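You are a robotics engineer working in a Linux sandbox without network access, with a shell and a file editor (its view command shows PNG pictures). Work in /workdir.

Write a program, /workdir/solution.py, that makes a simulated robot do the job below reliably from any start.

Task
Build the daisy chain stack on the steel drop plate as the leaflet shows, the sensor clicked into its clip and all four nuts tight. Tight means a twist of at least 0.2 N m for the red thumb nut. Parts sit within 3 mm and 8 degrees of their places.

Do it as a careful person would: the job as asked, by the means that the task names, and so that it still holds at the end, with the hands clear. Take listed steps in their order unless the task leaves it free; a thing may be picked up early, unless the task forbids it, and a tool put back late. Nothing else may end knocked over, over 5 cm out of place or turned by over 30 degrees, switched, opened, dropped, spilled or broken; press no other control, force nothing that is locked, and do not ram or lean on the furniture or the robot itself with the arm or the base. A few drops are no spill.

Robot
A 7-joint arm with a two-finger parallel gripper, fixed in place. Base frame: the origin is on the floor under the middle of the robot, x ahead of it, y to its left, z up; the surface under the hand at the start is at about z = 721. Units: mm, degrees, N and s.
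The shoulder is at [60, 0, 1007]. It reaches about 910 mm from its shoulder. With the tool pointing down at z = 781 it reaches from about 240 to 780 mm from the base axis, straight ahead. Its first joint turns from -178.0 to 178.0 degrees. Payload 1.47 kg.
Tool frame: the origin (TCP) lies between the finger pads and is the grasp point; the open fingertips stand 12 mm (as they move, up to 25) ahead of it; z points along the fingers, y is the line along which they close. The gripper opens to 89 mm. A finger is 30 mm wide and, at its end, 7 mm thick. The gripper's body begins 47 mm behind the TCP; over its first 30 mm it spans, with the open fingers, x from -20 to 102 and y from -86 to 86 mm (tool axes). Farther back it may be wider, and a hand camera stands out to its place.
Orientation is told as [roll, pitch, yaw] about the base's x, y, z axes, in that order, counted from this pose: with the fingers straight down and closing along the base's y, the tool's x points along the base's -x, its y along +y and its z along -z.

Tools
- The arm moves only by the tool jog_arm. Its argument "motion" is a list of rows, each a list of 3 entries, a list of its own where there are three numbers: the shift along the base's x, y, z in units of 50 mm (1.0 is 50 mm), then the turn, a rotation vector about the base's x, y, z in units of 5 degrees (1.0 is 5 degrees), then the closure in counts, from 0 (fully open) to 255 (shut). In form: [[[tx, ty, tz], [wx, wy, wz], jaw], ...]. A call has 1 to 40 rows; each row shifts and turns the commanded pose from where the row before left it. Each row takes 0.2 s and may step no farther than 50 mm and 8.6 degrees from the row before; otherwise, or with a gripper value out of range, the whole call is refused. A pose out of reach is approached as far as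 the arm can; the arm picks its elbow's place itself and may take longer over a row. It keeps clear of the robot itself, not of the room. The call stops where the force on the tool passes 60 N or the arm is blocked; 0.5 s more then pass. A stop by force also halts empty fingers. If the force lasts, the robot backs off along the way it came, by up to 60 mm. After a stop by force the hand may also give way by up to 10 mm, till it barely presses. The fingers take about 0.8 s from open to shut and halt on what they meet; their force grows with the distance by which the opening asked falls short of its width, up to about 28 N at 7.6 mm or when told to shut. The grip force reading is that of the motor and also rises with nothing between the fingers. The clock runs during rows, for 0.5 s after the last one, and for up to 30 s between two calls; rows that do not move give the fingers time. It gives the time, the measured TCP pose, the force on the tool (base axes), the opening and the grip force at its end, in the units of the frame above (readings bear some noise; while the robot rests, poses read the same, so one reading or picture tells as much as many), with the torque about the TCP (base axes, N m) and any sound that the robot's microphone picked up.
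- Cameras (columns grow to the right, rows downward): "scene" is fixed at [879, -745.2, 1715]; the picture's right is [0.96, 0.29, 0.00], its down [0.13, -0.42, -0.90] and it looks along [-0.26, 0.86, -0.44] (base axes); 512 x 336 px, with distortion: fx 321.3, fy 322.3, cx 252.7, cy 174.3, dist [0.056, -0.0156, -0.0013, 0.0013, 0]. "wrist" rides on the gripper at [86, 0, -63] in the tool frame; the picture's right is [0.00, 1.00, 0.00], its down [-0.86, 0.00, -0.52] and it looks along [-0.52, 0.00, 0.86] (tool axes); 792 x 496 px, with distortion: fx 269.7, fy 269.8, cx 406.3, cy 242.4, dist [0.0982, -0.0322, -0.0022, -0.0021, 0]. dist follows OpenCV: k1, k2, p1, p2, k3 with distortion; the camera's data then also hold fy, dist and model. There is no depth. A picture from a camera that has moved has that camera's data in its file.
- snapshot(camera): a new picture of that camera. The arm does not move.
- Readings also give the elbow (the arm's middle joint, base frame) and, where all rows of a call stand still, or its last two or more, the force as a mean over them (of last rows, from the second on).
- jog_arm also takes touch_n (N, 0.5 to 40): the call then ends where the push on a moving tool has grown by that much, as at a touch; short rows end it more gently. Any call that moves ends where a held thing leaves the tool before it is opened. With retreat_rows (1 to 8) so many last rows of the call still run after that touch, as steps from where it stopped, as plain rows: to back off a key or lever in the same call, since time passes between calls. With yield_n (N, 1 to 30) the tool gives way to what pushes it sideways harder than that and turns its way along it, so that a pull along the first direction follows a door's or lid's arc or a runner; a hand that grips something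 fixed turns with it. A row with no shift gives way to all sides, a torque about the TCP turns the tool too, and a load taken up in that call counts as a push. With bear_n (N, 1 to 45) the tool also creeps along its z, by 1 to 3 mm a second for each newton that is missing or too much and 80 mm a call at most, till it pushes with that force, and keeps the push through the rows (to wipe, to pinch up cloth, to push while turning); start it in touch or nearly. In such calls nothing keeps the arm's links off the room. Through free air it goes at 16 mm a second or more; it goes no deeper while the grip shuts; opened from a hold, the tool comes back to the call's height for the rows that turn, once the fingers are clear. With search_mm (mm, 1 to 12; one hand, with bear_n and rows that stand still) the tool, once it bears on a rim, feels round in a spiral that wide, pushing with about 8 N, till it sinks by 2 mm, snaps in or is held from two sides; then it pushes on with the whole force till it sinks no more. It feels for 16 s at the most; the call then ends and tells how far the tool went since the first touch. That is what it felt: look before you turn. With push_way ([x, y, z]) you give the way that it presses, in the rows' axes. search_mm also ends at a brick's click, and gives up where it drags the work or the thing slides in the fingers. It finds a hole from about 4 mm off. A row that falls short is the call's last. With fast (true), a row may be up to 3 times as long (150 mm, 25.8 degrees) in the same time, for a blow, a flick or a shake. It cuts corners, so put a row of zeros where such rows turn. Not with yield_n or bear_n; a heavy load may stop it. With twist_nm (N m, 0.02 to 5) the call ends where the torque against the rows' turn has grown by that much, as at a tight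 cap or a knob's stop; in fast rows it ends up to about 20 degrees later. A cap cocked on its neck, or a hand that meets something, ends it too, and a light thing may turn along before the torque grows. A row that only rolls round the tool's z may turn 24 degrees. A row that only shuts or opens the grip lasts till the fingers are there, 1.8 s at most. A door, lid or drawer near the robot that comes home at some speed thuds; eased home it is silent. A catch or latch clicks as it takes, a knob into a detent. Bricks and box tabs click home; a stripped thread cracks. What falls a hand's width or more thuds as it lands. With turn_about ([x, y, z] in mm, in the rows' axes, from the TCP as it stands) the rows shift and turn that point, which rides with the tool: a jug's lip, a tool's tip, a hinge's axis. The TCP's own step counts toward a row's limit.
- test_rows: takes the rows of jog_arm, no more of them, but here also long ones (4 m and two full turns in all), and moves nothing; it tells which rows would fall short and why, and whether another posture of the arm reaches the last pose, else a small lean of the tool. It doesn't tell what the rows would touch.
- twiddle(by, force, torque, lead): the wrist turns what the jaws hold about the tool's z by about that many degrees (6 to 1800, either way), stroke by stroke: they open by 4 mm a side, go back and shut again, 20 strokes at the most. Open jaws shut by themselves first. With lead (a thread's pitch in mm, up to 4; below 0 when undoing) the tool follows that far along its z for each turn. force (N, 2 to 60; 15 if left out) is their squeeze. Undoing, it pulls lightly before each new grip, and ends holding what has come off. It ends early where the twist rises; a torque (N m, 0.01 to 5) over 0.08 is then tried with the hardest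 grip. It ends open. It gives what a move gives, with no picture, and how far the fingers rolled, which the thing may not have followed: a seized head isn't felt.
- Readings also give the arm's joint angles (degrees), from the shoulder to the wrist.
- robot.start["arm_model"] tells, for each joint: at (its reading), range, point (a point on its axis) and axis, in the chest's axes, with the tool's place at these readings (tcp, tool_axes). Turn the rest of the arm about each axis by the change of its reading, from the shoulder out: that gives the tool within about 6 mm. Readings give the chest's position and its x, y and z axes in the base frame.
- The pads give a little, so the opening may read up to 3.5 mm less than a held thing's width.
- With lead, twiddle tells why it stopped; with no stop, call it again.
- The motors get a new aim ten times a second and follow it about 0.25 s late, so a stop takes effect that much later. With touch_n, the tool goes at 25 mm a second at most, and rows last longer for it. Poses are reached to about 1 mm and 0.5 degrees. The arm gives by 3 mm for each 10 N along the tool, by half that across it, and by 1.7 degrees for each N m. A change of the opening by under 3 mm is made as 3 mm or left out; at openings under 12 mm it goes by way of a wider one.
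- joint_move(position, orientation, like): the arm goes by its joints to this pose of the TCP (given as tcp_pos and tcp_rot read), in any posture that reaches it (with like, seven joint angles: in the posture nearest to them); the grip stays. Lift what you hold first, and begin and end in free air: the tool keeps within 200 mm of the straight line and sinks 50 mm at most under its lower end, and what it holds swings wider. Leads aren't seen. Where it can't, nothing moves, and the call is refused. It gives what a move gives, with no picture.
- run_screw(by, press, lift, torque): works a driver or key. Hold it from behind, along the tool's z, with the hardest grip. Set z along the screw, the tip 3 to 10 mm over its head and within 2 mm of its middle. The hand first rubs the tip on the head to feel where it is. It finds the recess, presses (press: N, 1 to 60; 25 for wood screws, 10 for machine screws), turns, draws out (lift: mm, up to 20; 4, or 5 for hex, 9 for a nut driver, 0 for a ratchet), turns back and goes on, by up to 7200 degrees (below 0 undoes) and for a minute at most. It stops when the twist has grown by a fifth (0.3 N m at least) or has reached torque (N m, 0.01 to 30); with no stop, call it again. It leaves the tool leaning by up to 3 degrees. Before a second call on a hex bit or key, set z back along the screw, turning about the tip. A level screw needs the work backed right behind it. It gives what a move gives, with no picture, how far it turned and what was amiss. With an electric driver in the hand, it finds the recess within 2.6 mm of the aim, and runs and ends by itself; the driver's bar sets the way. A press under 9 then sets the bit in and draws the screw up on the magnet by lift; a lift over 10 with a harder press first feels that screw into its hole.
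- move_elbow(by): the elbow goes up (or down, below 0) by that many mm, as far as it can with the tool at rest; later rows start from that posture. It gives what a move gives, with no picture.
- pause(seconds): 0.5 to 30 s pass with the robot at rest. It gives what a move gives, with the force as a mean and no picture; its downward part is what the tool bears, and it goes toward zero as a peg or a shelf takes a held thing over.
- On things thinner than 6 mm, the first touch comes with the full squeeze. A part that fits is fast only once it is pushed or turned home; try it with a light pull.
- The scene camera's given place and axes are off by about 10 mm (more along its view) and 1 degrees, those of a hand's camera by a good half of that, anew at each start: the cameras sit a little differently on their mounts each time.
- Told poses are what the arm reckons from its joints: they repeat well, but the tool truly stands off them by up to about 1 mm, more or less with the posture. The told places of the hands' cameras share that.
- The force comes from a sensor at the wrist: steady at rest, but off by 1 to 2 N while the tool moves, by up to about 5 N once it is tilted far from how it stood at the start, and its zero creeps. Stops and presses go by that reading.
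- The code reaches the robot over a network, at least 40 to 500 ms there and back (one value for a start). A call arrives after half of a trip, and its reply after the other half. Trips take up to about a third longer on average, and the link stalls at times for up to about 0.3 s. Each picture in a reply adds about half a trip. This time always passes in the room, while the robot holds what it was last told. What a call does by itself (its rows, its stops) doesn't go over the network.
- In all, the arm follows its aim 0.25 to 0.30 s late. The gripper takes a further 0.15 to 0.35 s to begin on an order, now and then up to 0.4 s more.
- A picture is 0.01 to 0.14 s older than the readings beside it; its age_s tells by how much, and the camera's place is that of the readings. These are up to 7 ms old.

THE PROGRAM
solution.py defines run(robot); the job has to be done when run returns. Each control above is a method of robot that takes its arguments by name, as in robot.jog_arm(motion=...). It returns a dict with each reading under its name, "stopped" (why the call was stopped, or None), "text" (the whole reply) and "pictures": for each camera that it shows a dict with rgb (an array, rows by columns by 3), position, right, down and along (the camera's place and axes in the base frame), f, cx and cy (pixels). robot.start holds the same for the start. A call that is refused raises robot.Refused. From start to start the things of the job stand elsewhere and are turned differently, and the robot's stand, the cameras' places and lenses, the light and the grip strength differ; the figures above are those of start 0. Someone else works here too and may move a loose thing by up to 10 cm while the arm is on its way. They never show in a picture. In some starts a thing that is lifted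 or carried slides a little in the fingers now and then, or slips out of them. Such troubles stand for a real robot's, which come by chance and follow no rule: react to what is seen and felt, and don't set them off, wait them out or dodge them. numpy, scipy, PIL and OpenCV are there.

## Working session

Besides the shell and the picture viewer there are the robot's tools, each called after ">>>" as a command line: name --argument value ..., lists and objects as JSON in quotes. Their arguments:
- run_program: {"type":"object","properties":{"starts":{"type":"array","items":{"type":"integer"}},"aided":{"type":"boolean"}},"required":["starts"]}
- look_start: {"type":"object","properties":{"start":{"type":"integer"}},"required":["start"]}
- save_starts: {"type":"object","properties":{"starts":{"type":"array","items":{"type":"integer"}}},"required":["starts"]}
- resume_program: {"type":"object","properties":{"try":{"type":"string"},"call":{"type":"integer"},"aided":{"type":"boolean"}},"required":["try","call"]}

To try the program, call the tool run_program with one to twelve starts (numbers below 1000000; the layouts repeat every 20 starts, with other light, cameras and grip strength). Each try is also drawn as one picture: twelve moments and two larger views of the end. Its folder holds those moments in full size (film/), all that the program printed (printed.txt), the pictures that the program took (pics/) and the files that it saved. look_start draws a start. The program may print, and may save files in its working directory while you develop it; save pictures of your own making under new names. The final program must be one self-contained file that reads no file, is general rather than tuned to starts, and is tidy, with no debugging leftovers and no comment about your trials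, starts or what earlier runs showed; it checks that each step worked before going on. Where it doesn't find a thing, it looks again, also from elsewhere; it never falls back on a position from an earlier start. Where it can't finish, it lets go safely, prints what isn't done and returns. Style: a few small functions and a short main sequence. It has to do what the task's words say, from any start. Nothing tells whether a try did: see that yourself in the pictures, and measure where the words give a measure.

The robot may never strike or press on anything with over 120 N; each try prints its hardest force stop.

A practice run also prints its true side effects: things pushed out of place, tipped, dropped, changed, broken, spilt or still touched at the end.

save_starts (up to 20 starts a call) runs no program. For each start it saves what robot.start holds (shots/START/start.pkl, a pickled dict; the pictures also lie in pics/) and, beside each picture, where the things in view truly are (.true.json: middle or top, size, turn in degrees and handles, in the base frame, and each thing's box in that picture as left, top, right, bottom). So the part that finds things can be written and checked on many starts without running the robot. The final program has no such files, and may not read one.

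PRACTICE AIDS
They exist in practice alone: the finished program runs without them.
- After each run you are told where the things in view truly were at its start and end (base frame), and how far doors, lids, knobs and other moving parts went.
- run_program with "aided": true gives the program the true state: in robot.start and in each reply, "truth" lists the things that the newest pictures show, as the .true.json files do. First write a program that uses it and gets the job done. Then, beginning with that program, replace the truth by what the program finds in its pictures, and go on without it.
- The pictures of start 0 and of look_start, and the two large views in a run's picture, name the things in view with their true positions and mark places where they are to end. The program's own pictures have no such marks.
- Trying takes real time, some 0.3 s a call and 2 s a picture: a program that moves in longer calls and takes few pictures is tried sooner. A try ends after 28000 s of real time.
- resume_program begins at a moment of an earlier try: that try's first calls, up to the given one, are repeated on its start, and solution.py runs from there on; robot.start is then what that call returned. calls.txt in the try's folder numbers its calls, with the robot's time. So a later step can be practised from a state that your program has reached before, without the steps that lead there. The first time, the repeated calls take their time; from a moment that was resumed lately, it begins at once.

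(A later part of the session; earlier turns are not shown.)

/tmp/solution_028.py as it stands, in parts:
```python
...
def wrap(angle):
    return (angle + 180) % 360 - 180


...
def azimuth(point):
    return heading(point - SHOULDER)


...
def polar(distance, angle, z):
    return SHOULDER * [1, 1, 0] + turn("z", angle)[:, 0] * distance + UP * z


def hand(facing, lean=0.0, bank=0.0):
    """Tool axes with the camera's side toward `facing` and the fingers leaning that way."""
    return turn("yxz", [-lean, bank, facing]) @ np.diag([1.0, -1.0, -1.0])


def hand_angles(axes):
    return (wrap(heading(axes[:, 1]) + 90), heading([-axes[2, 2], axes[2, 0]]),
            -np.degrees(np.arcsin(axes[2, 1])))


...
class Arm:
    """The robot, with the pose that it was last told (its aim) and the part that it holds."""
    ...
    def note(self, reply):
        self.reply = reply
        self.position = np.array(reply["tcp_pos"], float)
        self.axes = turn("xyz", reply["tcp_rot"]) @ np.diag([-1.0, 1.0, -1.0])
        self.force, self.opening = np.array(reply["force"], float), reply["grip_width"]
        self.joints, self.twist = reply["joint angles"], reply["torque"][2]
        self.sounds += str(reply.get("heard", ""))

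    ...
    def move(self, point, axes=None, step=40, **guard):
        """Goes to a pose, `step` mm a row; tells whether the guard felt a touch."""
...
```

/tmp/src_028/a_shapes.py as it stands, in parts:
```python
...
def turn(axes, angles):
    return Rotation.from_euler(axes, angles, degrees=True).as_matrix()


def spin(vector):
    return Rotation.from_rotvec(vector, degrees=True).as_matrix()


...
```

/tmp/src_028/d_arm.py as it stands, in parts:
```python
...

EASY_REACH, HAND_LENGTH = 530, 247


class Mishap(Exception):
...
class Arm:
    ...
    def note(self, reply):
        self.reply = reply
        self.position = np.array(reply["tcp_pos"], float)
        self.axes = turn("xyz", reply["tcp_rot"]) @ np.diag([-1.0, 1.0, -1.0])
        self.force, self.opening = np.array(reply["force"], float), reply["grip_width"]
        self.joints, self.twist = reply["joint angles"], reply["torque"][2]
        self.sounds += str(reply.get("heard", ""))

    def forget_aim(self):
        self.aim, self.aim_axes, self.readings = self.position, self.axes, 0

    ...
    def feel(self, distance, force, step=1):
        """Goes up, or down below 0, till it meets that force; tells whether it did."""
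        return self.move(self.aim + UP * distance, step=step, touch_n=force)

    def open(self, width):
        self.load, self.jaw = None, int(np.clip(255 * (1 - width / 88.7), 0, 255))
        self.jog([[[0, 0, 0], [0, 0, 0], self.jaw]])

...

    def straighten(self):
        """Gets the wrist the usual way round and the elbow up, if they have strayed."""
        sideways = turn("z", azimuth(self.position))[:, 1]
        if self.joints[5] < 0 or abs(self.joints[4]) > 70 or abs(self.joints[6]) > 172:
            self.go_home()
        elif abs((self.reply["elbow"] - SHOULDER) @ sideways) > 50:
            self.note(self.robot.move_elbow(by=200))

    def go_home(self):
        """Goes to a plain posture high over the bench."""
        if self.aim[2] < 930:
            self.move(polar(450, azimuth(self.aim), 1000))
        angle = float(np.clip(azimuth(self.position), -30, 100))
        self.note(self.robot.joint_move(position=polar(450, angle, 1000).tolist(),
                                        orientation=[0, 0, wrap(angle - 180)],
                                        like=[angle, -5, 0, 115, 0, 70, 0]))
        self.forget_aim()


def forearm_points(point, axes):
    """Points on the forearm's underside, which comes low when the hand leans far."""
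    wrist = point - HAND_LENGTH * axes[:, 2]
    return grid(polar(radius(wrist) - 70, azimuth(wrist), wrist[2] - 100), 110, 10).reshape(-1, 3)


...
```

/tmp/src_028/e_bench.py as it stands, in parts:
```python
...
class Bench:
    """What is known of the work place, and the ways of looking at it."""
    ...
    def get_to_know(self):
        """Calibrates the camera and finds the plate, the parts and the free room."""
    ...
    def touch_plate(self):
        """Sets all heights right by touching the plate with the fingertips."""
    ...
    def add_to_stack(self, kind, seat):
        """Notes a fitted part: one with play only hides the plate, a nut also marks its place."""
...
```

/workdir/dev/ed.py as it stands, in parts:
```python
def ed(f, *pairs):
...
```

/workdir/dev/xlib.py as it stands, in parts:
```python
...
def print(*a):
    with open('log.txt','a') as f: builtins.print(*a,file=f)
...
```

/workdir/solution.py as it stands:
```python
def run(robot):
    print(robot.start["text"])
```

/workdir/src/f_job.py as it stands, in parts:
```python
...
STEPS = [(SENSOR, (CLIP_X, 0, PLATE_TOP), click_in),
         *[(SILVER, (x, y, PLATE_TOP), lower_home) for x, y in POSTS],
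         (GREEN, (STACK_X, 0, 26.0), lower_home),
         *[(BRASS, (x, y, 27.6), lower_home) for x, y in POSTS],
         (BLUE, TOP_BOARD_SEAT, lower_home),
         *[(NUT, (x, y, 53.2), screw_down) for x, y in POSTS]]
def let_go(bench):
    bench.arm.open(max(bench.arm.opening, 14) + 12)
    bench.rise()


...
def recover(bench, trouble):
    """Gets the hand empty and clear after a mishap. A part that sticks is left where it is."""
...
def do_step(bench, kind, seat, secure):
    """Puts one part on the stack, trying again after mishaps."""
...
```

>>> resume_program --try "028_start310" --call 471

```text
start 310: the program ran to its end; ended at 692 s after 0 calls; force stops 0; side effects: ds upper is still touched; picture: runs/029_start310/film.png
truly, at the start (base frame, mm): short silver spacer middle [488.0, 596.0, 718.0], turned 85.0 degrees; long brass spacer middle [347.0, 267.0, 724.0], turned -46.0 degrees; short silver spacer middle [283.0, 419.0, 718.0], turned -164.0 degrees; long brass spacer middle [530.0, 261.0, 730.0], turned 28.0 degrees; short silver spacer middle [371.0, 195.0, 718.0], turned 82.0 degrees; long brass spacer middle [571.0, 408.0, 724.0], turned 174.0 degrees; short silver spacer middle [520.0, 482.0, 718.0], turned -174.0 degrees; long brass spacer middle [677.0, 213.0, 724.0], turned 66.0 degrees; green daisy chain board middle [168.0, 515.0, 720.0], turned -65.0 degrees; blue daisy chain board middle [379.0, 726.0, 720.0], turned -162.0 degrees; red thumb nut middle [664.0, 378.0, 719.0], turned 161.0 degrees; red thumb nut middle [481.0, 49.0, 719.0], turned -162.0 degrees; red thumb nut middle [603.0, 309.0, 725.0], turned 91.0 degrees; red thumb nut middle [467.0, 285.0, 720.0], turned -14.0 degrees;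 purple shock sensor middle [465.0, 546.0, 720.0], turned 47.0 degrees; steel drop plate middle [411.0, 429.0, 742.0], turned -51.0 degrees
truly, at the end (base frame, mm): long brass spacer middle [343.0, 466.0, 751.0], turned 57.0 degrees; long brass spacer middle [389.0, 503.0, 751.0], turned -12.0 degrees; green daisy chain board middle [401.0, 441.0, 746.0], turned -51.0 degrees; blue daisy chain board middle [482.0, 356.0, 838.0], turned -51.0 degrees; red thumb nut middle [664.0, 378.0, 719.0], turned 161.0 degrees; red thumb nut middle [481.0, 49.0, 719.0], turned -162.0 degrees; red thumb nut middle [603.0, 309.0, 725.0], turned 91.0 degrees; red thumb nut middle [467.0, 285.0, 720.0], turned -14.0 degrees; purple shock sensor middle [460.0, 367.0, 738.0], turned 129.0 degrees; steel drop plate middle [411.0, 429.0, 742.0], turned -51.0 degrees; daisy chain stack leaflet middle [674.0, 581.0, 845.0], turned -50.0 degrees; red banana plug middle [664.0, 125.0, 718.0], turned -48.0 degrees; red banana plug middle [702.0, 98.0, 718.0], turned -57.0 degrees; red test lead middle [597.0, 32.0, 714.0]; yellow banana plug middle [741.0, 78.0, 718.0], turned -47.0 degrees; yellow test lead middle [662.0, -21.0, 714.0]
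time: 692.3
tcp_pos: [488.0, 349.4, 861.6]
tcp_rot: [0.2, 39.7, -50.9]
force: [0.1, -0.2, -0.3]
torque: [0.07, -0.03, -0.01]
grip_width: 12.8
finger_force: 24.9
joint angles: [21.4, 77.5, 12.9, 22.6, -154.1, -90.4, 74.2]
elbow: [331.9, 119.0, 1021.1]
out of reach, approached as far as the arm can: row 7 (row 7: the arm is stretched; short by 13.0 mm and 0.0 degrees)
joints allow a turn about the tool's z of: [110.0, -250.0]
chest position: [-0.1, -0.1, 1007.1]
chest axes: [[1.0, -0.0001, 0.0], [0.0001, 1.0, 0.0], [0.0, 0.0, 1.0]]
```

```bash
cd /workdir && cp /tmp/solution_028.py solution.py && cat >> solution.py <<'E'


def run(robot):
    arm = Arm(robot); arm.jaw = 255
    def show(tag):
        print(tag, np.round(arm.position), np.round(hand_angles(arm.axes)), arm.joints, arm.opening, [l for l in arm.reply["text"].split("\n") if "reach" in l])
    print(robot.start.get("arm_model"))
    angle = azimuth(arm.position)
    try:
        arm.move(polar(450, angle, 1000), hand(angle))
    except Mishap as e:
        print(e)
    show("up")
    for d, z, da in [(450, 1000, 0), (550, 1000, 0), (550, 1100, 0), (450, 1150, 0), (350, 1100, 0), (450, 1000, 30), (450, 1000, -30)]:
        try:
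            a = float(angle + da)
            arm.note(robot.joint_move(position=polar(d, a, z).tolist(), orientation=[0, 0, wrap(a - 180)], like=[a, -5, 0, 115, 0, 70, 0]))
            show(("ok", d, z, da)); print(arm.reply["text"])
            break
        except robot.Refused as e:
            print(d, z, da, e)
E
echo ok
```

```text
ok
```

>>> resume_program --try "028_start310" --call 471

```text
start 310: the program ran to its end; ended at 697 s after 8 calls; force stops 0; side effects: ds upper is still touched; picture: runs/030_start310/film.png
truly, at the start (base frame, mm): short silver spacer middle [488.0, 596.0, 718.0], turned 85.0 degrees; long brass spacer middle [347.0, 267.0, 724.0], turned -46.0 degrees; short silver spacer middle [283.0, 419.0, 718.0], turned -164.0 degrees; long brass spacer middle [530.0, 261.0, 730.0], turned 28.0 degrees; short silver spacer middle [371.0, 195.0, 718.0], turned 82.0 degrees; long brass spacer middle [571.0, 408.0, 724.0], turned 174.0 degrees; short silver spacer middle [520.0, 482.0, 718.0], turned -174.0 degrees; long brass spacer middle [677.0, 213.0, 724.0], turned 66.0 degrees; green daisy chain board middle [168.0, 515.0, 720.0], turned -65.0 degrees; blue daisy chain board middle [379.0, 726.0, 720.0], turned -162.0 degrees; red thumb nut middle [664.0, 378.0, 719.0], turned 161.0 degrees; red thumb nut middle [481.0, 49.0, 719.0], turned -162.0 degrees; red thumb nut middle [603.0, 309.0, 725.0], turned 91.0 degrees; red thumb nut middle [467.0, 285.0, 720.0], turned -14.0 degrees; purple shock sensor middle [465.0, 546.0, 720.0], turned 47.0 degrees; steel drop plate middle [411.0, 429.0, 742.0], turned -51.0 degrees
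truly, at the end (base frame, mm): long brass spacer middle [459.0, 415.0, 751.0], turned -41.0 degrees; long brass spacer middle [343.0, 466.0, 751.0], turned 57.0 degrees; long brass spacer middle [389.0, 503.0, 751.0], turned -12.0 degrees; long brass spacer middle [414.0, 380.0, 751.0], turned -64.0 degrees; green daisy chain board middle [401.0, 441.0, 746.0], turned -51.0 degrees; blue daisy chain board middle [401.0, 280.0, 977.0], turned -141.0 degrees; red thumb nut middle [664.0, 378.0, 719.0], turned 161.0 degrees; red thumb nut middle [481.0, 49.0, 719.0], turned -162.0 degrees; red thumb nut middle [603.0, 309.0, 725.0], turned 91.0 degrees; red thumb nut middle [467.0, 285.0, 720.0], turned -14.0 degrees; purple shock sensor middle [460.0, 367.0, 738.0], turned 129.0 degrees; steel drop plate middle [411.0, 429.0, 742.0], turned -51.0 degrees; red banana plug middle [664.0, 125.0, 718.0], turned -48.0 degrees; red test lead middle [597.0, 32.0, 714.0]; daisy chain stack leaflet middle [674.0, 581.0, 845.0], turned -50.0 degrees; red banana plug middle [702.0, 98.0, 718.0], turned -57.0 degrees
{'at': [76.81, -2.61, 2.39, 114.34, 0.1, 68.26, -100.79], 'range': [[-175.0, 175.0], [-116.0, 118.0], [-175.0, 175.0], [-3.0, 181.0], [-175.0, 175.0], [-95.0, 178.0], [-175.0, 175.0]], 'point': [[60.0, 0.0, 0.0], [60.0, 0.0, 0.0], [57.0, -13.0, 292.7], [66.8, 38.6, 295.1], [131.9, 379.2, 240.2], [131.9, 379.2, 240.2], [146.2, 453.9, 143.2]], 'axis': [[0.0, 0.0, 1.0], [-0.9736, 0.2281, 0.0], [-0.0104, -0.0443, 0.999], [-0.9823, 0.1874, -0.0019], [0.1747, 0.9123, -0.3704], [-0.9822, 0.188, -0.0002], [0.0002, 0.0, -1.0]], 'slides': [False, False, False, False, False, False, False], 'tcp': [146.2, 453.9, -6.6], 'tool_axes': [[-1.0, 0.0008, -0.0002], [0.0008, 1.0, 0.0], [0.0002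, 0.0, -1.0]]}
up [ 408.  285. 1001.] [39.  0.  0.] [63.8, 29.6, -39.4, 78.0, -161.1, -78.7, 165.5] 12.8 []
450 1000 0 it found no way there; nothing moved
550 1000 0 it found no way there; nothing moved
550 1100 0 it found no way there; nothing moved
450 1150 0 it found no way there; nothing moved
350 1100 0 it found no way there; nothing moved
450 1000 30 it found no way there; nothing moved
450 1000 -30 it found no way there; nothing moved
```

```bash
cd /workdir && head -40 src/a_shapes.py && cat dev/mk.sh && cat dev/ed.py && grep -n "SHOULDER" src/*.py && sed -n 1,60p dev/hook.py
```

```text
"""Builds the daisy chain stack on the steel drop plate.

The wrist camera finds each thing by matching a solid model of it to the edges in several
pictures; parts are then lowered into place by feel. Units: mm, degrees, N, N m.
"""
from copy import copy
from dataclasses import dataclass, replace
from functools import cache, cached_property
from heapq import heappop, heappush
from itertools import combinations, cycle, pairwise, product

import cv2
import numpy as np
from scipy import ndimage
from scipy.optimize import least_squares
from scipy.spatial.transform import Rotation

# ---------------------------------------------------------------- geometry

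UP = np.array([0.0, 0.0, 1.0])
SHOULDER = np.array([60.0, 0.0, 1007.0])
CAMERA = np.array([86.0, 0.0, -63.0])  # in the tool frame
NOMINAL_BENCH = 721.0
GAP = 16  # how much wider than a part the fingers open


def turn(axes, angles):
    return Rotation.from_euler(axes, angles, degrees=True).as_matrix()


def spin(vector):
    return Rotation.from_rotvec(vector, degrees=True).as_matrix()


def wrap(angle):
    return (angle + 180) % 360 - 180


def nearest_turn(angle, other):
    """The angle, give or take full turns, that is nearest to the other."""
cd /workdir; cat src/*.py > solution.py; [ "$1" = final ] || cat dev/hook.py >> solution.py; python -c "import solution"
def ed(f, *pairs):
    p='/workdir/'+f; s=open(p).read()
    for a,b in zip(pairs[::2],pairs[1::2]):
        if isinstance(a,tuple):
            i=s.index(a[0]); j=s.index(a[1],i+1) if a[1] else len(s); s=s[:i]+b+s[j:]
        else:
            assert s.count(a)==1,(s.count(a),a); s=s.replace(a,b)
    open(p,'w').write(s)
src/a_shapes.py:21:SHOULDER = np.array([60.0, 0.0, 1007.0])
src/a_shapes.py:53:    return heading(point - SHOULDER)
src/a_shapes.py:57:    return np.hypot(*(point - SHOULDER)[:2])
src/a_shapes.py:61:    return SHOULDER * [1, 1, 0] + turn("z", angle)[:, 0] * distance + UP * z
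src/d_arm.py:126:        elif abs((self.reply["elbow"] - SHOULDER) @ sideways) > 50:
src/d_arm.py:149:    x, y, z = (wrist - SHOULDER) @ axes
src/e_bench.py:160:        cost += 0.03 * max(0.0, np.hypot(*(points - SHOULDER).T[:2]).max() - 720)


# ======== development logging
import sys, pickle, time, traceback
np.set_printoptions(precision=2, suppress=True, linewidth=200)
_CAP, _CHECK, _DROP, _CALM, _STEPS = 2200, False, 0, 0.6, None; _BIAS = {}; TIGHT, TIGHT_ENOUGH = .45, .36
_G = dict(t=0, n=0, shots=[], bench=None, truth=[])
def _log(*a):
    with open('log.txt', 'a') as f: print('%d %.0f' % (_G['n'], _G['t']), *a, file=f)
def _who(k=2):
    f = sys._getframe(k); L = []
    while f and f.f_code.co_name not in ('run', 'do_step'):
        if f.f_code.co_name not in ('jog', 'w', '<listcomp>'): L.append(f.f_code.co_name)
        f = f.f_back
    return '.'.join(L[::-1])
def _th(t):
    return t and '%s %s yaw %.1f tilt %.1f/%.0f s=%.2f' % (t.kind.name[:6], t.foot, heading(t.axes[:, 0]), np.degrees(np.arccos(np.clip(t.axes[2, 2], -1, 1))), heading(t.axes[:, 2]), t.score)
def _pk(t): return t and (t.kind.name, t.axes.copy(), t.foot.copy(), t.kind.covers)
class _Rec:
    def __init__(s, r): s.r = r; s.start = r.start; s.Refused = r.Refused
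    def __getattr__(s, name):
        def w(**k):
            if _G['t'] > _CAP: raise KeyboardInterrupt
            if _DROP and name == 'jog_arm' and _G['bench'].arm.load and _who().endswith('travel.move') and _G['rng'].random() < _DROP * _BIAS.get(_G['bench'].arm.load.kind, 0) and 'touch_n' not in k and _G.get('drops', 0) < 1:
                a = _G['bench'].arm; _G['drops'] = 1; _G['n'] += 1; _log('INJECTED DROP', a.load.kind.name, _who())
                s.r.jog_arm(motion=k['motion'][:min(28, _G['rng'].integers(len(k['motion']) + 1))] + [[[0, 0, 0], [0, 0, 0], int(255 * (1 - (a.opening + 8) / 88.7))]] * 4 + [[[0, 0, 0], [0, 0, 0], 255]] * 5); k['motion'] = [[[0, 0, 0], [0, 0, 0], 255]]
            _G['n'] += 1
            try: r = getattr(s.r, name)(**k)
            except Exception as e: _log('REFUSED', name, _who(), e); raise
            b = _G['bench']; a = b.arm
            if name == 'snapshot':
                _G['truth'] = r.get('truth') or []
                _G['shots'].append(dict(n=_G['n'], name=_who(), pic={x: y for x, y in r['pictures']['wrist'].items() if x != 'rgb'}, truth=r.get('truth'), r={x: y for x, y in a.reply.items() if x not in ('pictures', 'truth')}, mount=b.mount.copy(), gain=b.gain.copy(), z=b.z, load=_pk(a.load), plate=_pk(b.plate)))
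                if a.load:
                    h = a.held
                    for t in _G['truth']:
                        if 'centre' in t and np.linalg.norm(h.middle - t['centre']) < 15: _log('   TRUE held off', (t['centre'] - h.middle) @ a.axes, 'tilt', t.get('tilt'))
            elif name == 'test_rows':
                if 'fall' in r['text']: _log(_who(), r['text'][:150])
            else:
                _G['t'] = r['time']; ex = ''
                if a.load and b.plate:
                    h = a.load.carried_by(np.array(r['tcp_pos']), turn('xyz', r['tcp_rot']) @ np.diag([-1., 1, -1])); ex = 'foot %s' % b.plate.local(h.foot)
                _log(_who(), {x: y for x, y in k.items() if x not in ('motion', 'like', 'position', 'orientation', 'push_way')} or '', r['tcp_pos'], r['tcp_rot'], 'F', r['force'], 'Tz', r['torque'][2], 'w', r['grip_width'], 'J7 %.0f' % r['joint angles'][6], ex, 'HEARD %s' % r['heard'] if 'heard' in r else '', 'STOP ' + r['stopped'].replace('the force on the tool changed by as much as was asked', 'touch').split('; the commanded')[0][:90] if r['stopped'] else '')
            return r
        return w
def _wrap(name, show, owner=None):
    f = getattr(owner, name) if owner else globals()[name]
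    def w(*a, **k):
        r = f(*a, **k); t = show(r, *a)
        if t: _log('  >', _who() + '.' + name, t)
        return r
    setattr(owner, name, w) if owner else globals().__setitem__(name, w)
_wrap('find', lambda r, v, k, *a: k.name + ': ' + ' | '.join(map(_th, r[:6])))
_wrap('sight_load', lambda r, arm, *a: '%.1f' % r)
_wrap('stack_turn', lambda r, b: '%.1f' % r + ' true ' + str([t['yaw'] for t in _G['truth'] if 'blue' in t['name'] and 'yaw' in t]))
_wrap('rate', lambda r, v, t: None if _who(3).split('.')[-1] in ('find', 'see_load') else _th(t) + (' loc %s' % _G['bench'].plate.local(t.foot) if _G['bench'].plate else ''))
_wrap('line_up', lambda r, b, *a: _th(b.plate))
_wrap('touch_plate', lambda r, b: 'z %.2f mount %s' % (b.z, b.mount), Bench)
_wrap('get_to_know', lambda r, b: 'z %.2f mount %s gain %s' % (b.z, b.mount, b.gain), Bench)
```

```bash
cd /workdir && sed -i 's/^_CAP, _CHECK.*/_CAP, _CHECK, _DROP, _CALM, _STEPS = 3200, False, 0, 0, None; _BIAS = {}/' dev/hook.py && python - <<'E'
exec(open('dev/ed.py').read())
ed('src/d_arm.py',
 "EASY_REACH, HAND_LENGTH = 530, 247\n",
 "EASY_REACH, HAND_LENGTH = 530, 247\nFINGERS_DOWN = np.diag([-1.0, 1.0, -1.0])  # the tool's axes where its orientation reads zero\n",
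 '@ np.diag([-1.0, 1.0, -1.0])\n        self.force', '@ FINGERS_DOWN\n        self.force',
 ('    def go_home(self):', '\n\ndef forearm_points'),
'''    def pose_at(self, joints):
        """The tool's position and orientation at these joint angles."""
        model = self.robot.start["arm_model"]
        point, axes = np.array(model["tcp"]), np.transpose(model["tool_axes"])
        for i in reversed(range(len(joints))):
            swing = spin(np.multiply(model["axis"][i], joints[i] - model["at"][i]))
            point, axes = model["point"][i] + swing @ (point - model["point"][i]), swing @ axes
        orientation = Rotation.from_matrix(axes @ FINGERS_DOWN).as_euler("xyz", degrees=True)
        return (point + self.reply["chest position"]).tolist(), orientation.tolist()

    def go_home(self):
        """Goes to a plain posture high over the bench, in several legs if it is far from it."""
        if self.aim[2] < 930:
            self.move(polar(450, azimuth(self.aim), 1000))
        home = np.array([np.clip(azimuth(self.position), -30, 100), -4, 0, 116, 0, 68, 0])
        legs = 1 + int(abs(home - self.joints)[:6].max() / 60)
        for joints in np.linspace(self.joints, home, legs + 1)[1:].tolist():
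            position, orientation = self.pose_at(joints)
            self.note(self.robot.joint_move(position=position, orientation=orientation, like=joints))
            self.forget_aim()
''')
ed('src/a_shapes.py', "from copy import copy\n", "from contextlib import suppress\nfrom copy import copy\n")
ed('src/f_job.py',
 ('def run(robot):', None),
'''def give_up(bench, trouble):
    """Empties the hand; a part that finds no free spot is lowered till it touches."""
    arm = bench.arm
    with suppress(Mishap, arm.robot.Refused):
        recover(bench, trouble)
    with suppress(Mishap, arm.robot.Refused):
        if arm.load:
            arm.feel(bench.z - arm.aim[2], 3, 5)
    with suppress(Mishap, arm.robot.Refused):
        let_go(bench)


def run(robot):
    bench, done = Bench(Arm(robot)), 0
    try:
        bench.get_to_know()
        bench.touch_plate()
        for kind, seat, secure in STEPS:
            do_step(bench, kind, seat, secure)
            bench.add_to_stack(kind, seat)
            done += 1
        bench.arm.go_home()
    except (Mishap, robot.Refused) as error:
        print(f"Stopped: {error}. Not fitted:", ", ".join(kind.name for kind, _, _ in STEPS[done:]))
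        give_up(bench, error)
''')
E
sh dev/mk.sh final; awk 'length>100' solution.py; cat >> solution.py <<'E'


def run(robot):
    arm = Arm(robot); arm.jaw = 255
    note = arm.note
    def show(r):
        note(r)
        print(r["time"], np.round(arm.position), np.round(hand_angles(arm.axes)), arm.joints, arm.opening, r["elbow"], [l for l in arm.reply["text"].split("\n") if "reach" in l])
    arm.note = show
    print(arm.pose_at(arm.joints), arm.reply["tcp_pos"], arm.reply["tcp_rot"])
    arm.straighten()
    arm.go_home()
E
```

```text
            self.note(self.robot.joint_move(position=position, orientation=orientation, like=joints))
```

>>> resume_program --try "028_start310" --call 471

```text
start 310: the program crashed; ended at 696 s after 3 calls; force stops 0; side effects: ds upper is still touched; picture: runs/031_start310/film.png
truly, at the start (base frame, mm): short silver spacer middle [488.0, 596.0, 718.0], turned 85.0 degrees; long brass spacer middle [347.0, 267.0, 724.0], turned -46.0 degrees; short silver spacer middle [283.0, 419.0, 718.0], turned -164.0 degrees; long brass spacer middle [530.0, 261.0, 730.0], turned 28.0 degrees; short silver spacer middle [371.0, 195.0, 718.0], turned 82.0 degrees; long brass spacer middle [571.0, 408.0, 724.0], turned 174.0 degrees; short silver spacer middle [520.0, 482.0, 718.0], turned -174.0 degrees; long brass spacer middle [677.0, 213.0, 724.0], turned 66.0 degrees; green daisy chain board middle [168.0, 515.0, 720.0], turned -65.0 degrees; blue daisy chain board middle [379.0, 726.0, 720.0], turned -162.0 degrees; red thumb nut middle [664.0, 378.0, 719.0], turned 161.0 degrees; red thumb nut middle [481.0, 49.0, 719.0], turned -162.0 degrees; red thumb nut middle [603.0, 309.0, 725.0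], turned 91.0 degrees; red thumb nut middle [467.0, 285.0, 720.0], turned -14.0 degrees; purple shock sensor middle [465.0, 546.0, 720.0], turned 47.0 degrees; steel drop plate middle [411.0, 429.0, 742.0], turned -51.0 degrees
truly, at the end (base frame, mm): long brass spacer middle [459.0, 415.0, 751.0], turned -41.0 degrees; long brass spacer middle [343.0, 466.0, 751.0], turned 57.0 degrees; long brass spacer middle [389.0, 503.0, 751.0], turned -12.0 degrees; long brass spacer middle [414.0, 380.0, 751.0], turned -64.0 degrees; green daisy chain board middle [401.0, 441.0, 746.0], turned -51.0 degrees; blue daisy chain board middle [554.0, 482.0, 1110.0], turned -85.0 degrees; red thumb nut middle [664.0, 378.0, 719.0], turned 161.0 degrees; red thumb nut middle [481.0, 49.0, 719.0], turned -162.0 degrees; red thumb nut middle [603.0, 309.0, 725.0], turned 91.0 degrees; red thumb nut middle [467.0, 285.0, 720.0], turned -14.0 degrees; purple shock sensor middle [460.0, 367.0, 738.0], turned 129.0 degrees; daisy chain stack leaflet middle [674.0, 581.0, 845.0], turned -50.0 degrees; steel drop plate middle [411.0, 429.0, 742.0], turned -51.0 degrees
([487.87814312173083, 349.148553378272, 861.4759414989454], [0.2108553057020437, 39.759154803603074, -50.94169506349354]) [488.0, 349.4, 861.6] [0.2, 39.7, -50.9]
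694.0 [ 407.  284. 1000.] [129.  40.  -0.] [13.8, 32.6, 8.5, 79.9, -146.6, -82.8, 63.7] 12.8 [254.0, 56.0, 1225.9] []
695.9 [ 540.  467. 1125.] [ 81.  63. -36.] [21.6, 20.6, 6.5, 91.4, -98.8, -32.6, 43.4] 12.8 [199.1, 61.1, 1262.8] []
Traceback (most recent call last):
  File "solution.py", line 1593, in run
    arm.straighten()
    ~~~~~~~~~~~~~~^^
  File "solution.py", line 815, in straighten
    self.go_home()
    ~~~~~~~~~~~~^^
  File "solution.py", line 837, in go_home
    self.note(self.robot.joint_move(position=position, orientation=orientation, like=joints))
              ~~~~~~~~~~~~~~~~~~~~~^^^^^^^^^^^^^^^^^^^^^^^^^^^^^^^^^^^^^^^^^^^^^^^^^^^^^^^^^
Refused: it found no way there; nothing moved
```

```bash
cd /workdir && sh dev/mk.sh final; cat >> solution.py <<'E'


def run(robot):
    arm = Arm(robot); arm.jaw = 255
    note = arm.note
    def show(r):
        note(r)
        print(r["time"], np.round(arm.position), np.round(hand_angles(arm.axes)), arm.joints, arm.opening, [l for l in arm.reply["text"].split("\n") if "reach" in l])
    arm.note = show
    arm.move(polar(450, azimuth(arm.aim), 1000))
    home = np.array([np.clip(azimuth(arm.position), -30, 100), -4, 0, 116, 0, 68, 0])
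    for joints in np.linspace(arm.joints, home, 11)[1:].tolist():
        p, o = arm.pose_at(joints)
        for k in range(2):
            try:
                arm.note(robot.joint_move(position=p, orientation=o, like=joints)); break
            except robot.Refused as e:
                print("refused", np.round(joints), np.round(p), np.round(o), e)
E
grep -h -B3 -A3 "REFUSED" runs/0*/log.txt | cut -c1-220 | head -60
```

```text
550 919 fetch.set_down.rise.move  [130.3, 565.3, 832.8] [0.4, 40.1, -66.7] F [0.5, -0.1, 0.0] Tz 0.05 w 47.9 J7 97   
551 922 fetch.set_down.move  [131.0, 564.6, 832.0] [0.1, -0.1, -96.9] F [0.5, -1.3, -1.4] Tz 0.0 w 47.9 J7 169   
552 924 fetch.set_down.straighten.go_home.move  [115.2, 446.5, 1000.2] [0.1, 0.2, -96.8] F [0.3, -1.0, 0.2] Tz 0.01 w 47.9 J7 158   
553 924 REFUSED joint_move fetch.set_down.straighten.go_home it found no way there; nothing moved
554 925 recover.let_go.open  [115.2, 446.8, 1000.0] [0.1, 0.1, -96.8] F [0.1, -1.1, 0.1] Tz 0.0 w 60.1 J7 158   
555 931 recover.straighten.go_home  [114.8, 446.3, 999.8] [0.3, -0.1, -97.1] F [0.2, -0.4, 0.0] Tz 0.0 w 60.1 J7 0   
556 932 on_seat.open  [115.3, 446.4, 999.8] [0.1, 0.1, -97.0] F [0.1, -0.7, -0.1] Tz 0.01 w 88.8 J7 0   
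```

>>> resume_program --try "028_start310" --call 471

```text
start 310: the program ran to its end; ended at 705 s after 11 calls; force stops 0; side effects: ds upper is still touched; picture: runs/032_start310/film.png
truly, at the start (base frame, mm): short silver spacer middle [488.0, 596.0, 718.0], turned 85.0 degrees; long brass spacer middle [347.0, 267.0, 724.0], turned -46.0 degrees; short silver spacer middle [283.0, 419.0, 718.0], turned -164.0 degrees; long brass spacer middle [530.0, 261.0, 730.0], turned 28.0 degrees; short silver spacer middle [371.0, 195.0, 718.0], turned 82.0 degrees; long brass spacer middle [571.0, 408.0, 724.0], turned 174.0 degrees; short silver spacer middle [520.0, 482.0, 718.0], turned -174.0 degrees; long brass spacer middle [677.0, 213.0, 724.0], turned 66.0 degrees; green daisy chain board middle [168.0, 515.0, 720.0], turned -65.0 degrees; blue daisy chain board middle [379.0, 726.0, 720.0], turned -162.0 degrees; red thumb nut middle [664.0, 378.0, 719.0], turned 161.0 degrees; red thumb nut middle [481.0, 49.0, 719.0], turned -162.0 degrees; red thumb nut middle [603.0, 309.0, 725.0], turned 91.0 degrees; red thumb nut middle [467.0, 285.0, 720.0], turned -14.0 degrees; purple shock sensor middle [465.0, 546.0, 720.0], turned 47.0 degrees; steel drop plate middle [411.0, 429.0, 742.0], turned -51.0 degrees
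truly, at the end (base frame, mm): long brass spacer middle [459.0, 415.0, 751.0], turned -41.0 degrees; long brass spacer middle [343.0, 466.0, 751.0], turned 57.0 degrees; long brass spacer middle [389.0, 503.0, 751.0], turned -12.0 degrees; long brass spacer middle [414.0, 380.0, 751.0], turned -64.0 degrees; green daisy chain board middle [401.0, 441.0, 746.0], turned -51.0 degrees; blue daisy chain board middle [405.0, 283.0, 977.0], turned -140.0 degrees; red thumb nut middle [664.0, 378.0, 719.0], turned 161.0 degrees; red thumb nut middle [481.0, 49.0, 719.0], turned -162.0 degrees; red thumb nut middle [603.0, 309.0, 725.0], turned 91.0 degrees; red thumb nut middle [467.0, 285.0, 720.0], turned -14.0 degrees; purple shock sensor middle [460.0, 367.0, 738.0], turned 129.0 degrees; steel drop plate middle [411.0, 429.0, 742.0], turned -51.0 degrees; red banana plug middle [664.0, 125.0, 718.0], turned -48.0 degrees; red test lead middle [597.0, 32.0, 714.0]; daisy chain stack leaflet middle [674.0, 581.0, 845.0], turned -50.0 degrees; red banana plug middle [702.0, 98.0, 718.0], turned -57.0 degrees
694.0 [ 407.  284. 1000.] [129.  40.  -0.] [13.8, 32.6, 8.5, 79.9, -146.6, -82.8, 63.7] 12.8 []
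695.2 [ 436.  367. 1026.] [119.  46. -16.] [17.2, 28.9, 6.5, 83.6, -131.4, -68.0, 56.9] 12.8 []
696.3 [ 477.  429. 1066.] [105.  53. -28.] [19.5, 25.2, 5.8, 87.4, -116.5, -52.9, 50.5] 12.8 []
697.4 [ 524.  462. 1112.] [ 87.  61. -35.] [19.6, 21.9, 8.3, 90.0, -104.4, -37.2, 45.8] 12.8 []
698.5 [ 572.  466. 1147.] [ 69.  66. -37.] [23.1, 18.0, 6.2, 94.0, -89.0, -22.0, 38.9] 12.8 []
699.6 [ 610.  442. 1162.] [ 53.  66. -35.] [24.7, 14.4, 6.3, 97.6, -74.6, -7.0, 32.9] 12.8 []
700.8 [ 629.  402. 1152.] [ 43.  59. -31.] [27.5, 10.6, 5.0, 101.6, -60.0, 7.5, 26.6] 12.8 []
701.9 [ 621.  358. 1121.] [ 37.  47. -27.] [26.3, 7.1, 8.3, 104.8, -45.2, 23.5, 19.8] 12.8 []
703.0 [ 580.  320. 1075.] [ 36.  32. -20.] [25.7, 3.2, 10.3, 108.9, -29.8, 37.8, 13.0] 12.8 []
704.1 [ 508.  296. 1029.] [ 37.  16. -12.] [25.9, -0.5, 11.6, 112.6, -14.6, 52.7, 6.5] 12.8 []
705.2 [ 412.  288. 1000.] [39. -0.  0.] [26.7, -4.0, 12.1, 115.9, 1.1, 68.1, -1.1] 12.8 []
```

```bash
cd /workdir && python - <<'E'
exec(open('dev/ed.py').read())
ed('src/d_arm.py',
 ('    def straighten(self):', '    def pose_at'),
'''    def straighten(self):
        """Gets the wrist the usual way round and the elbow up, if they have strayed."""
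        if self.joints[5] < 0 or abs(self.joints[4]) > 70 or abs(self.joints[6]) > 172:
            self.go_home()
        sideways = turn("z", azimuth(self.position))[:, 1]
        if abs((self.reply["elbow"] - SHOULDER) @ sideways) > 50:
            with suppress(self.robot.Refused):
                self.note(self.robot.move_elbow(by=200))

''',
 ('    def go_home(self):', '\n\ndef forearm_points'),
'''    def go_home(self):
        """Goes to a plain posture high over the bench, in legs short enough to flip the wrist."""
        if self.aim[2] < 930:
            self.move(polar(450, azimuth(self.aim), 1000))
        home = np.array([np.clip(azimuth(self.position), -30, 100), -4, 0, 116, 0, 68, 0])
        legs = 1 + int(abs(home - self.joints)[1:6].max() / 16)
        for joints in np.linspace(self.joints, home, legs + 1)[1:].tolist():
            place, angles = self.pose_at(joints)
            with suppress(self.robot.Refused):
                self.note(self.robot.joint_move(position=place, orientation=angles, like=joints))
        self.forget_aim()
''')
E
sed -n 60,100p dev/hook.py; sh dev/mk.sh; cat dev/M
```

```text
_wrap('get_to_know', lambda r, b: 'z %.2f mount %s gain %s' % (b.z, b.mount, b.gain), Bench)
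def _done(r, b, k, *a):
    _G['drops'] = 0; _G['done'] = _G.get('done', 0) + 1
    pickle.dump(_G['shots'], open('shots.pkl', 'wb'))
    return 'DONE ' + k.name
_wrap('do_step', _done)
_wrap('follow_plate', lambda r, b, *a: '%s match %.2f' % (_th(b.plate), edge_match(r, b.plate)[0]), Bench)
def _check_nuts(b):
    arm = b.arm
    def yaw(p):
        b.snap(); return [t['yaw'] for t in _G['truth'] if 'nut' in t['name'] and np.linalg.norm(p - t['centre']) < 20]
    for _, seat, _ in STEPS[-4:]:
        p = b.plate.at(seat); ax = hand(azimuth(p) + 100); arm.open(50)
        b.travel(p + UP * 29.5, ax); out = yaw(p)
        zero = regrip_nut(arm, p[2] + 29.5); out += [round(arm.twist - zero, 2)] + yaw(p)
        for i in range(12):
            arm.roll(2.5, 5); out += ['%.2f:%s' % (arm.twist - zero, ''.join('%d' % wrap(out[0] - y) for y in yaw(p)))]
            if arm.twist - zero > .32: break
        arm.open(50)
        _log('NUTCHECK', out); b.rise()
_bi = Bench.__init__
def _binit(s, arm): _bi(s, arm); _G['bench'] = s
Bench.__init__ = _binit
def _minit(s, *a):
    Exception.__init__(s, *a); _log('MISHAP', _who(), *a)
    if 'get where' in a[0]: _log('   TEXT', _G['bench'].arm.reply['text'][:900].replace('\n', ' | '))
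Mishap.__init__ = _minit
_run = run
def run(robot):
    t0 = time.time()
    _G['rng'] = np.random.default_rng(int(np.asarray(robot.start['pictures']['wrist']['rgb']).sum()))
    if _G['rng'].random() < _CALM: globals()['_DROP'] = 0
    if _STEPS: STEPS[:] = [STEPS[i] for i in _STEPS]
    try:
        _run(_Rec(robot))
        if _CHECK and _G.get('done') == 15 and robot.start.get('truth'):
            globals()['_CAP'] = 1e9; _check_nuts(_G['bench'])
    except KeyboardInterrupt: _log('CRASH time cap')
    except Exception: _log('CRASH', traceback.format_exc())
    finally:
        b = _G['bench']; pickle.dump(_G['shots'], open('shots.pkl', 'wb'))
#!/bin/bash
# M runprefix : mishaps and step times
for d in /workdir/runs/$1*; do echo "== $(basename $d) done at: $(grep DONE $d/log.txt | awk '{printf "%s ",$2}')"; grep "MISHAP\|INJECTED\|NUTCHECK\|REFUSED\|CRASH\|Error" $d/log.txt | grep -v "MISHAP.*slipped" | sed -E 's/MISHAP //; s/(INJECTED DROP [a-z]+) .*/\1/; s/fetch\.//; s/__init__//' | cut -c1-150 | awk '{k=$0; sub(/^[0-9]+ [0-9]+ /,"",k); if(k==p){printf ",%s",$1}else{printf "\n  %s @%s",k,$1}; p=k} END{print ""}' | grep .; done
```

>>> run_program --starts '[310,330,350,370,38,58]'

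```text
start 310: the program ran to its end; ended at 1346 s after 975 calls; force stops 0; side effects: none; picture: runs/033_start310/film.png
truly, at the start (base frame, mm): short silver spacer middle [488.0, 596.0, 718.0], turned 85.0 degrees; long brass spacer middle [347.0, 267.0, 724.0], turned -46.0 degrees; short silver spacer middle [283.0, 419.0, 718.0], turned -164.0 degrees; long brass spacer middle [530.0, 261.0, 730.0], turned 28.0 degrees; short silver spacer middle [371.0, 195.0, 718.0], turned 82.0 degrees; long brass spacer middle [571.0, 408.0, 724.0], turned 174.0 degrees; short silver spacer middle [520.0, 482.0, 718.0], turned -174.0 degrees; long brass spacer middle [677.0, 213.0, 724.0], turned 66.0 degrees; green daisy chain board middle [168.0, 515.0, 720.0], turned -65.0 degrees; blue daisy chain board middle [379.0, 726.0, 720.0], turned -162.0 degrees; red thumb nut middle [664.0, 378.0, 719.0], turned 161.0 degrees; red thumb nut middle [481.0, 49.0, 719.0], turned -162.0 degrees; red thumb nut middle [603.0, 309.0, 725.0], turned 91.0 degrees; red thumb nut middle [467.0, 285.0, 720.0], turned -14.0 degrees; purple shock sensor middle [465.0, 546.0, 720.0], turned 47.0 degrees; steel drop plate middle [411.0, 429.0, 742.0], turned -51.0 degrees
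truly, at the end (base frame, mm): green daisy chain board middle [400.0, 441.0, 746.0], turned -52.0 degrees; blue daisy chain board middle [401.0, 441.0, 772.0], turned -52.0 degrees; red thumb nut middle [343.0, 467.0, 772.0], turned 101.0 degrees; red thumb nut middle [413.0, 379.0, 772.0], turned -29.0 degrees; red thumb nut middle [458.0, 415.0, 772.0], turned 172.0 degrees; red thumb nut middle [389.0, 503.0, 772.0], turned 57.0 degrees; purple shock sensor middle [460.0, 367.0, 738.0], turned 129.0 degrees; steel drop plate middle [411.0, 429.0, 742.0], turned -52.0 degrees; daisy chain stack leaflet middle [674.0, 581.0, 845.0], turned -50.0 degrees; red banana plug middle [664.0, 125.0, 718.0], turned -48.0 degrees; red test lead middle [597.0, 32.0, 714.0]

start 330: the program ran to its end; ended at 1425 s after 931 calls; force stops 0; side effects: none; picture: runs/033_start330/film.png
truly, at the start (base frame, mm): short silver spacer middle [488.0, 595.0, 718.0], turned 85.0 degrees; long brass spacer middle [348.0, 267.0, 724.0], turned -46.0 degrees; short silver spacer middle [283.0, 419.0, 718.0], turned -164.0 degrees; long brass spacer middle [530.0, 261.0, 730.0], turned 28.0 degrees; short silver spacer middle [371.0, 195.0, 718.0], turned 82.0 degrees; long brass spacer middle [571.0, 408.0, 724.0], turned 174.0 degrees; short silver spacer middle [520.0, 481.0, 718.0], turned -174.0 degrees; long brass spacer middle [677.0, 213.0, 724.0], turned 66.0 degrees; green daisy chain board middle [168.0, 515.0, 720.0], turned -65.0 degrees; blue daisy chain board middle [379.0, 726.0, 720.0], turned -162.0 degrees; red thumb nut middle [664.0, 377.0, 719.0], turned 161.0 degrees; red thumb nut middle [481.0, 49.0, 719.0], turned -162.0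 degrees; red thumb nut middle [603.0, 309.0, 725.0], turned 91.0 degrees; red thumb nut middle [466.0, 285.0, 719.0], turned -13.0 degrees; purple shock sensor middle [465.0, 546.0, 720.0], turned 47.0 degrees; steel drop plate middle [411.0, 429.0, 742.0], turned -51.0 degrees
truly, at the end (base frame, mm): green daisy chain board middle [400.0, 440.0, 746.0], turned -52.0 degrees; blue daisy chain board middle [399.0, 441.0, 772.0], turned -51.0 degrees; red thumb nut middle [412.0, 379.0, 772.0], turned 158.0 degrees; red thumb nut middle [343.0, 467.0, 772.0], turned -3.0 degrees; red thumb nut middle [458.0, 415.0, 772.0], turned 165.0 degrees; red thumb nut middle [388.0, 503.0, 772.0], turned 56.0 degrees; purple shock sensor middle [459.0, 367.0, 738.0], turned -50.0 degrees; steel drop plate middle [410.0, 429.0, 742.0], turned -51.0 degrees; daisy chain stack leaflet middle [674.0, 581.0, 845.0], turned -50.0 degrees; red banana plug middle [664.0, 124.0, 718.0], turned -48.0 degrees; red test lead middle [597.0, 32.0, 714.0]

start 350: the program ran to its end; ended at 1551 s after 1033 calls; force stops 0; side effects: none; picture: runs/033_start350/film.png
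truly, at the start (base frame, mm): short silver spacer middle [488.0, 596.0, 718.0], turned 85.0 degrees; long brass spacer middle [347.0, 267.0, 724.0], turned -46.0 degrees; short silver spacer middle [283.0, 419.0, 718.0], turned -164.0 degrees; long brass spacer middle [530.0, 261.0, 730.0], turned 28.0 degrees; long brass spacer middle [571.0, 408.0, 724.0], turned 174.0 degrees; short silver spacer middle [520.0, 482.0, 718.0], turned -174.0 degrees; long brass spacer middle [677.0, 213.0, 724.0], turned 66.0 degrees; green daisy chain board middle [168.0, 515.0, 720.0], turned -65.0 degrees; blue daisy chain board middle [379.0, 726.0, 720.0], turned -162.0 degrees; red thumb nut middle [664.0, 378.0, 719.0], turned 161.0 degrees; red thumb nut middle [481.0, 49.0, 719.0], turned -162.0 degrees; red thumb nut middle [603.0, 309.0, 725.0], turned 91.0 degrees; red thumb nut middle [466.0, 285.0, 720.0], turned -13.0 degrees; purple shock sensor middle [465.0, 546.0, 720.0], turned 47.0 degrees; steel drop plate middle [411.0, 429.0, 742.0], turned -51.0 degrees
truly, at the end (base frame, mm): green daisy chain board middle [401.0, 443.0, 746.0], turned -52.0 degrees; blue daisy chain board middle [401.0, 442.0, 772.0], turned -52.0 degrees; red thumb nut middle [343.0, 468.0, 772.0], turned 108.0 degrees; red thumb nut middle [413.0, 380.0, 772.0], turned -25.0 degrees; red thumb nut middle [458.0, 416.0, 772.0], turned -112.0 degrees; red thumb nut middle [389.0, 504.0, 772.0], turned 56.0 degrees; purple shock sensor middle [460.0, 368.0, 738.0], turned -51.0 degrees; steel drop plate middle [411.0, 430.0, 742.0], turned -52.0 degrees; daisy chain stack leaflet middle [674.0, 581.0, 845.0], turned -50.0 degrees; red banana plug middle [664.0, 125.0, 718.0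], turned -48.0 degrees; red test lead middle [597.0, 32.0, 714.0]

start 370: the program ran to its end; ended at 1416 s after 911 calls; force stops 0; side effects: none; picture: runs/033_start370/film.png
truly, at the start (base frame, mm): short silver spacer middle [488.0, 596.0, 718.0], turned 85.0 degrees; long brass spacer middle [347.0, 267.0, 724.0], turned -46.0 degrees; short silver spacer middle [283.0, 419.0, 718.0], turned -164.0 degrees; long brass spacer middle [530.0, 261.0, 730.0], turned 28.0 degrees; short silver spacer middle [371.0, 195.0, 718.0], turned 82.0 degrees; long brass spacer middle [571.0, 408.0, 724.0], turned 174.0 degrees; short silver spacer middle [520.0, 482.0, 718.0], turned -174.0 degrees; long brass spacer middle [677.0, 213.0, 724.0], turned 66.0 degrees; green daisy chain board middle [168.0, 515.0, 720.0], turned -65.0 degrees; blue daisy chain board middle [379.0, 726.0, 720.0], turned -162.0 degrees; red thumb nut middle [664.0, 378.0, 719.0], turned 161.0 degrees; red thumb nut middle [481.0, 49.0, 719.0], turned -162.0 degrees; red thumb nut middle [603.0, 309.0, 725.0], turned 91.0 degrees; red thumb nut middle [466.0, 285.0, 719.0], turned -13.0 degrees; purple shock sensor middle [465.0, 546.0, 720.0], turned 47.0 degrees; steel drop plate middle [411.0, 429.0, 742.0], turned -51.0 degrees
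truly, at the end (base frame, mm): green daisy chain board middle [400.0, 441.0, 746.0], turned -51.0 degrees; blue daisy chain board middle [400.0, 441.0, 772.0], turned -52.0 degrees; red thumb nut middle [343.0, 467.0, 772.0], turned 116.0 degrees; red thumb nut middle [413.0, 379.0, 772.0], turned -30.0 degrees; red thumb nut middle [458.0, 416.0, 772.0], turned -131.0 degrees; red thumb nut middle [388.0, 503.0, 772.0], turned 42.0 degrees; purple shock sensor middle [460.0, 367.0, 738.0], turned 130.0 degrees; steel drop plate middle [411.0, 429.0, 742.0], turned -51.0 degrees; daisy chain stack leaflet middle [674.0, 581.0, 845.0], turned -50.0 degrees; red banana plug middle [664.0, 124.0, 718.0], turned -47.0 degrees; red test lead middle [596.0, 33.0, 714.0]

start 38: the program ran to its end; ended at 1069 s after 635 calls; force stops 0; side effects: none; picture: runs/033_start38/film.png
truly, at the start (base frame, mm): short silver spacer middle [441.0, 455.0, 724.0], turned -147.0 degrees; long brass spacer middle [227.0, 405.0, 730.0], turned 60.0 degrees; short silver spacer middle [448.0, 363.0, 730.0], turned 76.0 degrees; long brass spacer middle [499.0, 502.0, 730.0], turned 72.0 degrees; short silver spacer middle [202.0, 442.0, 724.0], turned -44.0 degrees; short silver spacer middle [514.0, 541.0, 724.0], turned 40.0 degrees; long brass spacer middle [437.0, 303.0, 736.0], turned 88.0 degrees; green daisy chain board middle [105.0, 587.0, 726.0], turned -9.0 degrees; blue daisy chain board middle [265.0, 793.0, 726.0], turned 134.0 degrees; red thumb nut middle [655.0, 451.0, 725.0], turned -168.0 degrees; red thumb nut middle [332.0, 356.0, 725.0], turned -38.0 degrees; red thumb nut middle [553.0, 217.0, 725.0], turned 136.0 degrees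; red thumb nut middle [599.0, 280.0, 725.0], turned 22.0 degrees; purple shock sensor middle [460.0, 581.0, 726.0], turned 58.0 degrees; steel drop plate middle [312.0, 497.0, 748.0], turned -44.0 degrees
truly, at the end (base frame, mm): short silver spacer middle [319.0, 447.0, 738.0], turned -112.0 degrees; long brass spacer middle [227.0, 405.0, 730.0], turned 60.0 degrees; long brass spacer middle [499.0, 502.0, 730.0], turned 72.0 degrees; short silver spacer middle [279.0, 567.0, 738.0], turned -55.0 degrees; long brass spacer middle [386.0, 585.0, 730.0], turned 74.0 degrees; long brass spacer middle [437.0, 303.0, 736.0], turned 88.0 degrees; green daisy chain board middle [308.0, 515.0, 752.0], turned -45.0 degrees; blue daisy chain board middle [265.0, 793.0, 726.0], turned 134.0 degrees; red thumb nut middle [655.0, 451.0, 725.0], turned -168.0 degrees; red thumb nut middle [332.0, 356.0, 725.0], turned -38.0 degrees; red thumb nut middle [553.0, 217.0, 725.0], turned 136.0 degrees; red thumb nut middle [599.0, 280.0, 725.0], turned 22.0 degrees; purple shock sensor middle [367.0, 441.0, 744.0], turned 136.0 degrees; steel drop plate middle [311.0, 496.0, 748.0], turned -45.0 degrees
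Stopped: no loose green board was found. Not fitted: green board, brass spacer, brass spacer, brass spacer, brass spacer, blue board, thumb nut, thumb nut, thumb nut, thumb nut

start 58: the program ran to its end; ended at 1284 s after 854 calls; force stops 0; side effects: none; picture: runs/033_start58/film.png
truly, at the start (base frame, mm): short silver spacer middle [441.0, 455.0, 724.0], turned -147.0 degrees; long brass spacer middle [227.0, 405.0, 730.0], turned 60.0 degrees; short silver spacer middle [448.0, 363.0, 730.0], turned 76.0 degrees; long brass spacer middle [499.0, 502.0, 730.0], turned 72.0 degrees; short silver spacer middle [202.0, 442.0, 724.0], turned -44.0 degrees; long brass spacer middle [386.0, 585.0, 730.0], turned 74.0 degrees; long brass spacer middle [437.0, 303.0, 736.0], turned 88.0 degrees; green daisy chain board middle [105.0, 587.0, 726.0], turned -9.0 degrees; blue daisy chain board middle [265.0, 793.0, 726.0], turned 134.0 degrees; red thumb nut middle [655.0, 451.0, 725.0], turned -168.0 degrees; red thumb nut middle [332.0, 356.0, 725.0], turned -38.0 degrees; red thumb nut middle [553.0, 217.0, 725.0], turned 136.0 degrees; red thumb nut middle [599.0, 280.0, 725.0], turned 22.0 degrees; purple shock sensor middle [460.0, 581.0, 726.0], turned 58.0 degrees; steel drop plate middle [312.0, 497.0, 748.0], turned -44.0 degrees
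truly, at the end (base frame, mm): green daisy chain board middle [300.0, 508.0, 752.0], turned -44.0 degrees; blue daisy chain board middle [300.0, 509.0, 778.0], turned -44.0 degrees; red thumb nut middle [360.0, 491.0, 779.0], turned 164.0 degrees; red thumb nut middle [279.0, 568.0, 779.0], turned 123.0 degrees; red thumb nut middle [320.0, 449.0, 779.0], turned -67.0 degrees; red thumb nut middle [239.0, 526.0, 779.0], turned -173.0 degrees; purple shock sensor middle [368.0, 443.0, 744.0], turned 136.0 degrees; steel drop plate middle [311.0, 497.0, 748.0], turned -44.0 degrees; red test lead middle [566.0, 139.0, 720.0]
```

```bash
cd /workdir && dev/M 033
```

```text
== 033_start310 done at: 234 270 331 410 444 493 541 574 608 650 707 875 1011 1196 1341 
== 033_start330 done at: 211 247 295 375 441 492 540 574 608 652 766 902 1047 1248 1419 
  pick.grasp the silver spacer has moved @241
  put_on.line_up.follow_plate.look_at.travel.move the arm didn't get where it was sent @458
== 033_start350 done at: 263 302 349 432 470 574 624 661 698 745 857 1012 1189 1383 1545 
  lower_home the green board didn't go home @321
  put_on.line_up.follow_plate.look_at.travel.move the arm didn't get where it was sent @502
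== 033_start370 done at: 223 262 309 397 437 482 534 570 607 654 775 932 1071 1257 1411 
  put_on.line_up.follow_plate.look_at.travel.move the arm didn't get where it was sent @435
== 033_start38 done at: 245 355 477 595 683 
  pick.grasp the silver spacer has moved @163
  put_on.line_up the green board has slid in the fingers @415
  locate no loose green board was found @481,511,541,572,602,633
== 033_start58 done at: 202 238 278 314 386 429 479 514 560 592 699 825 997 1136 1277 
```

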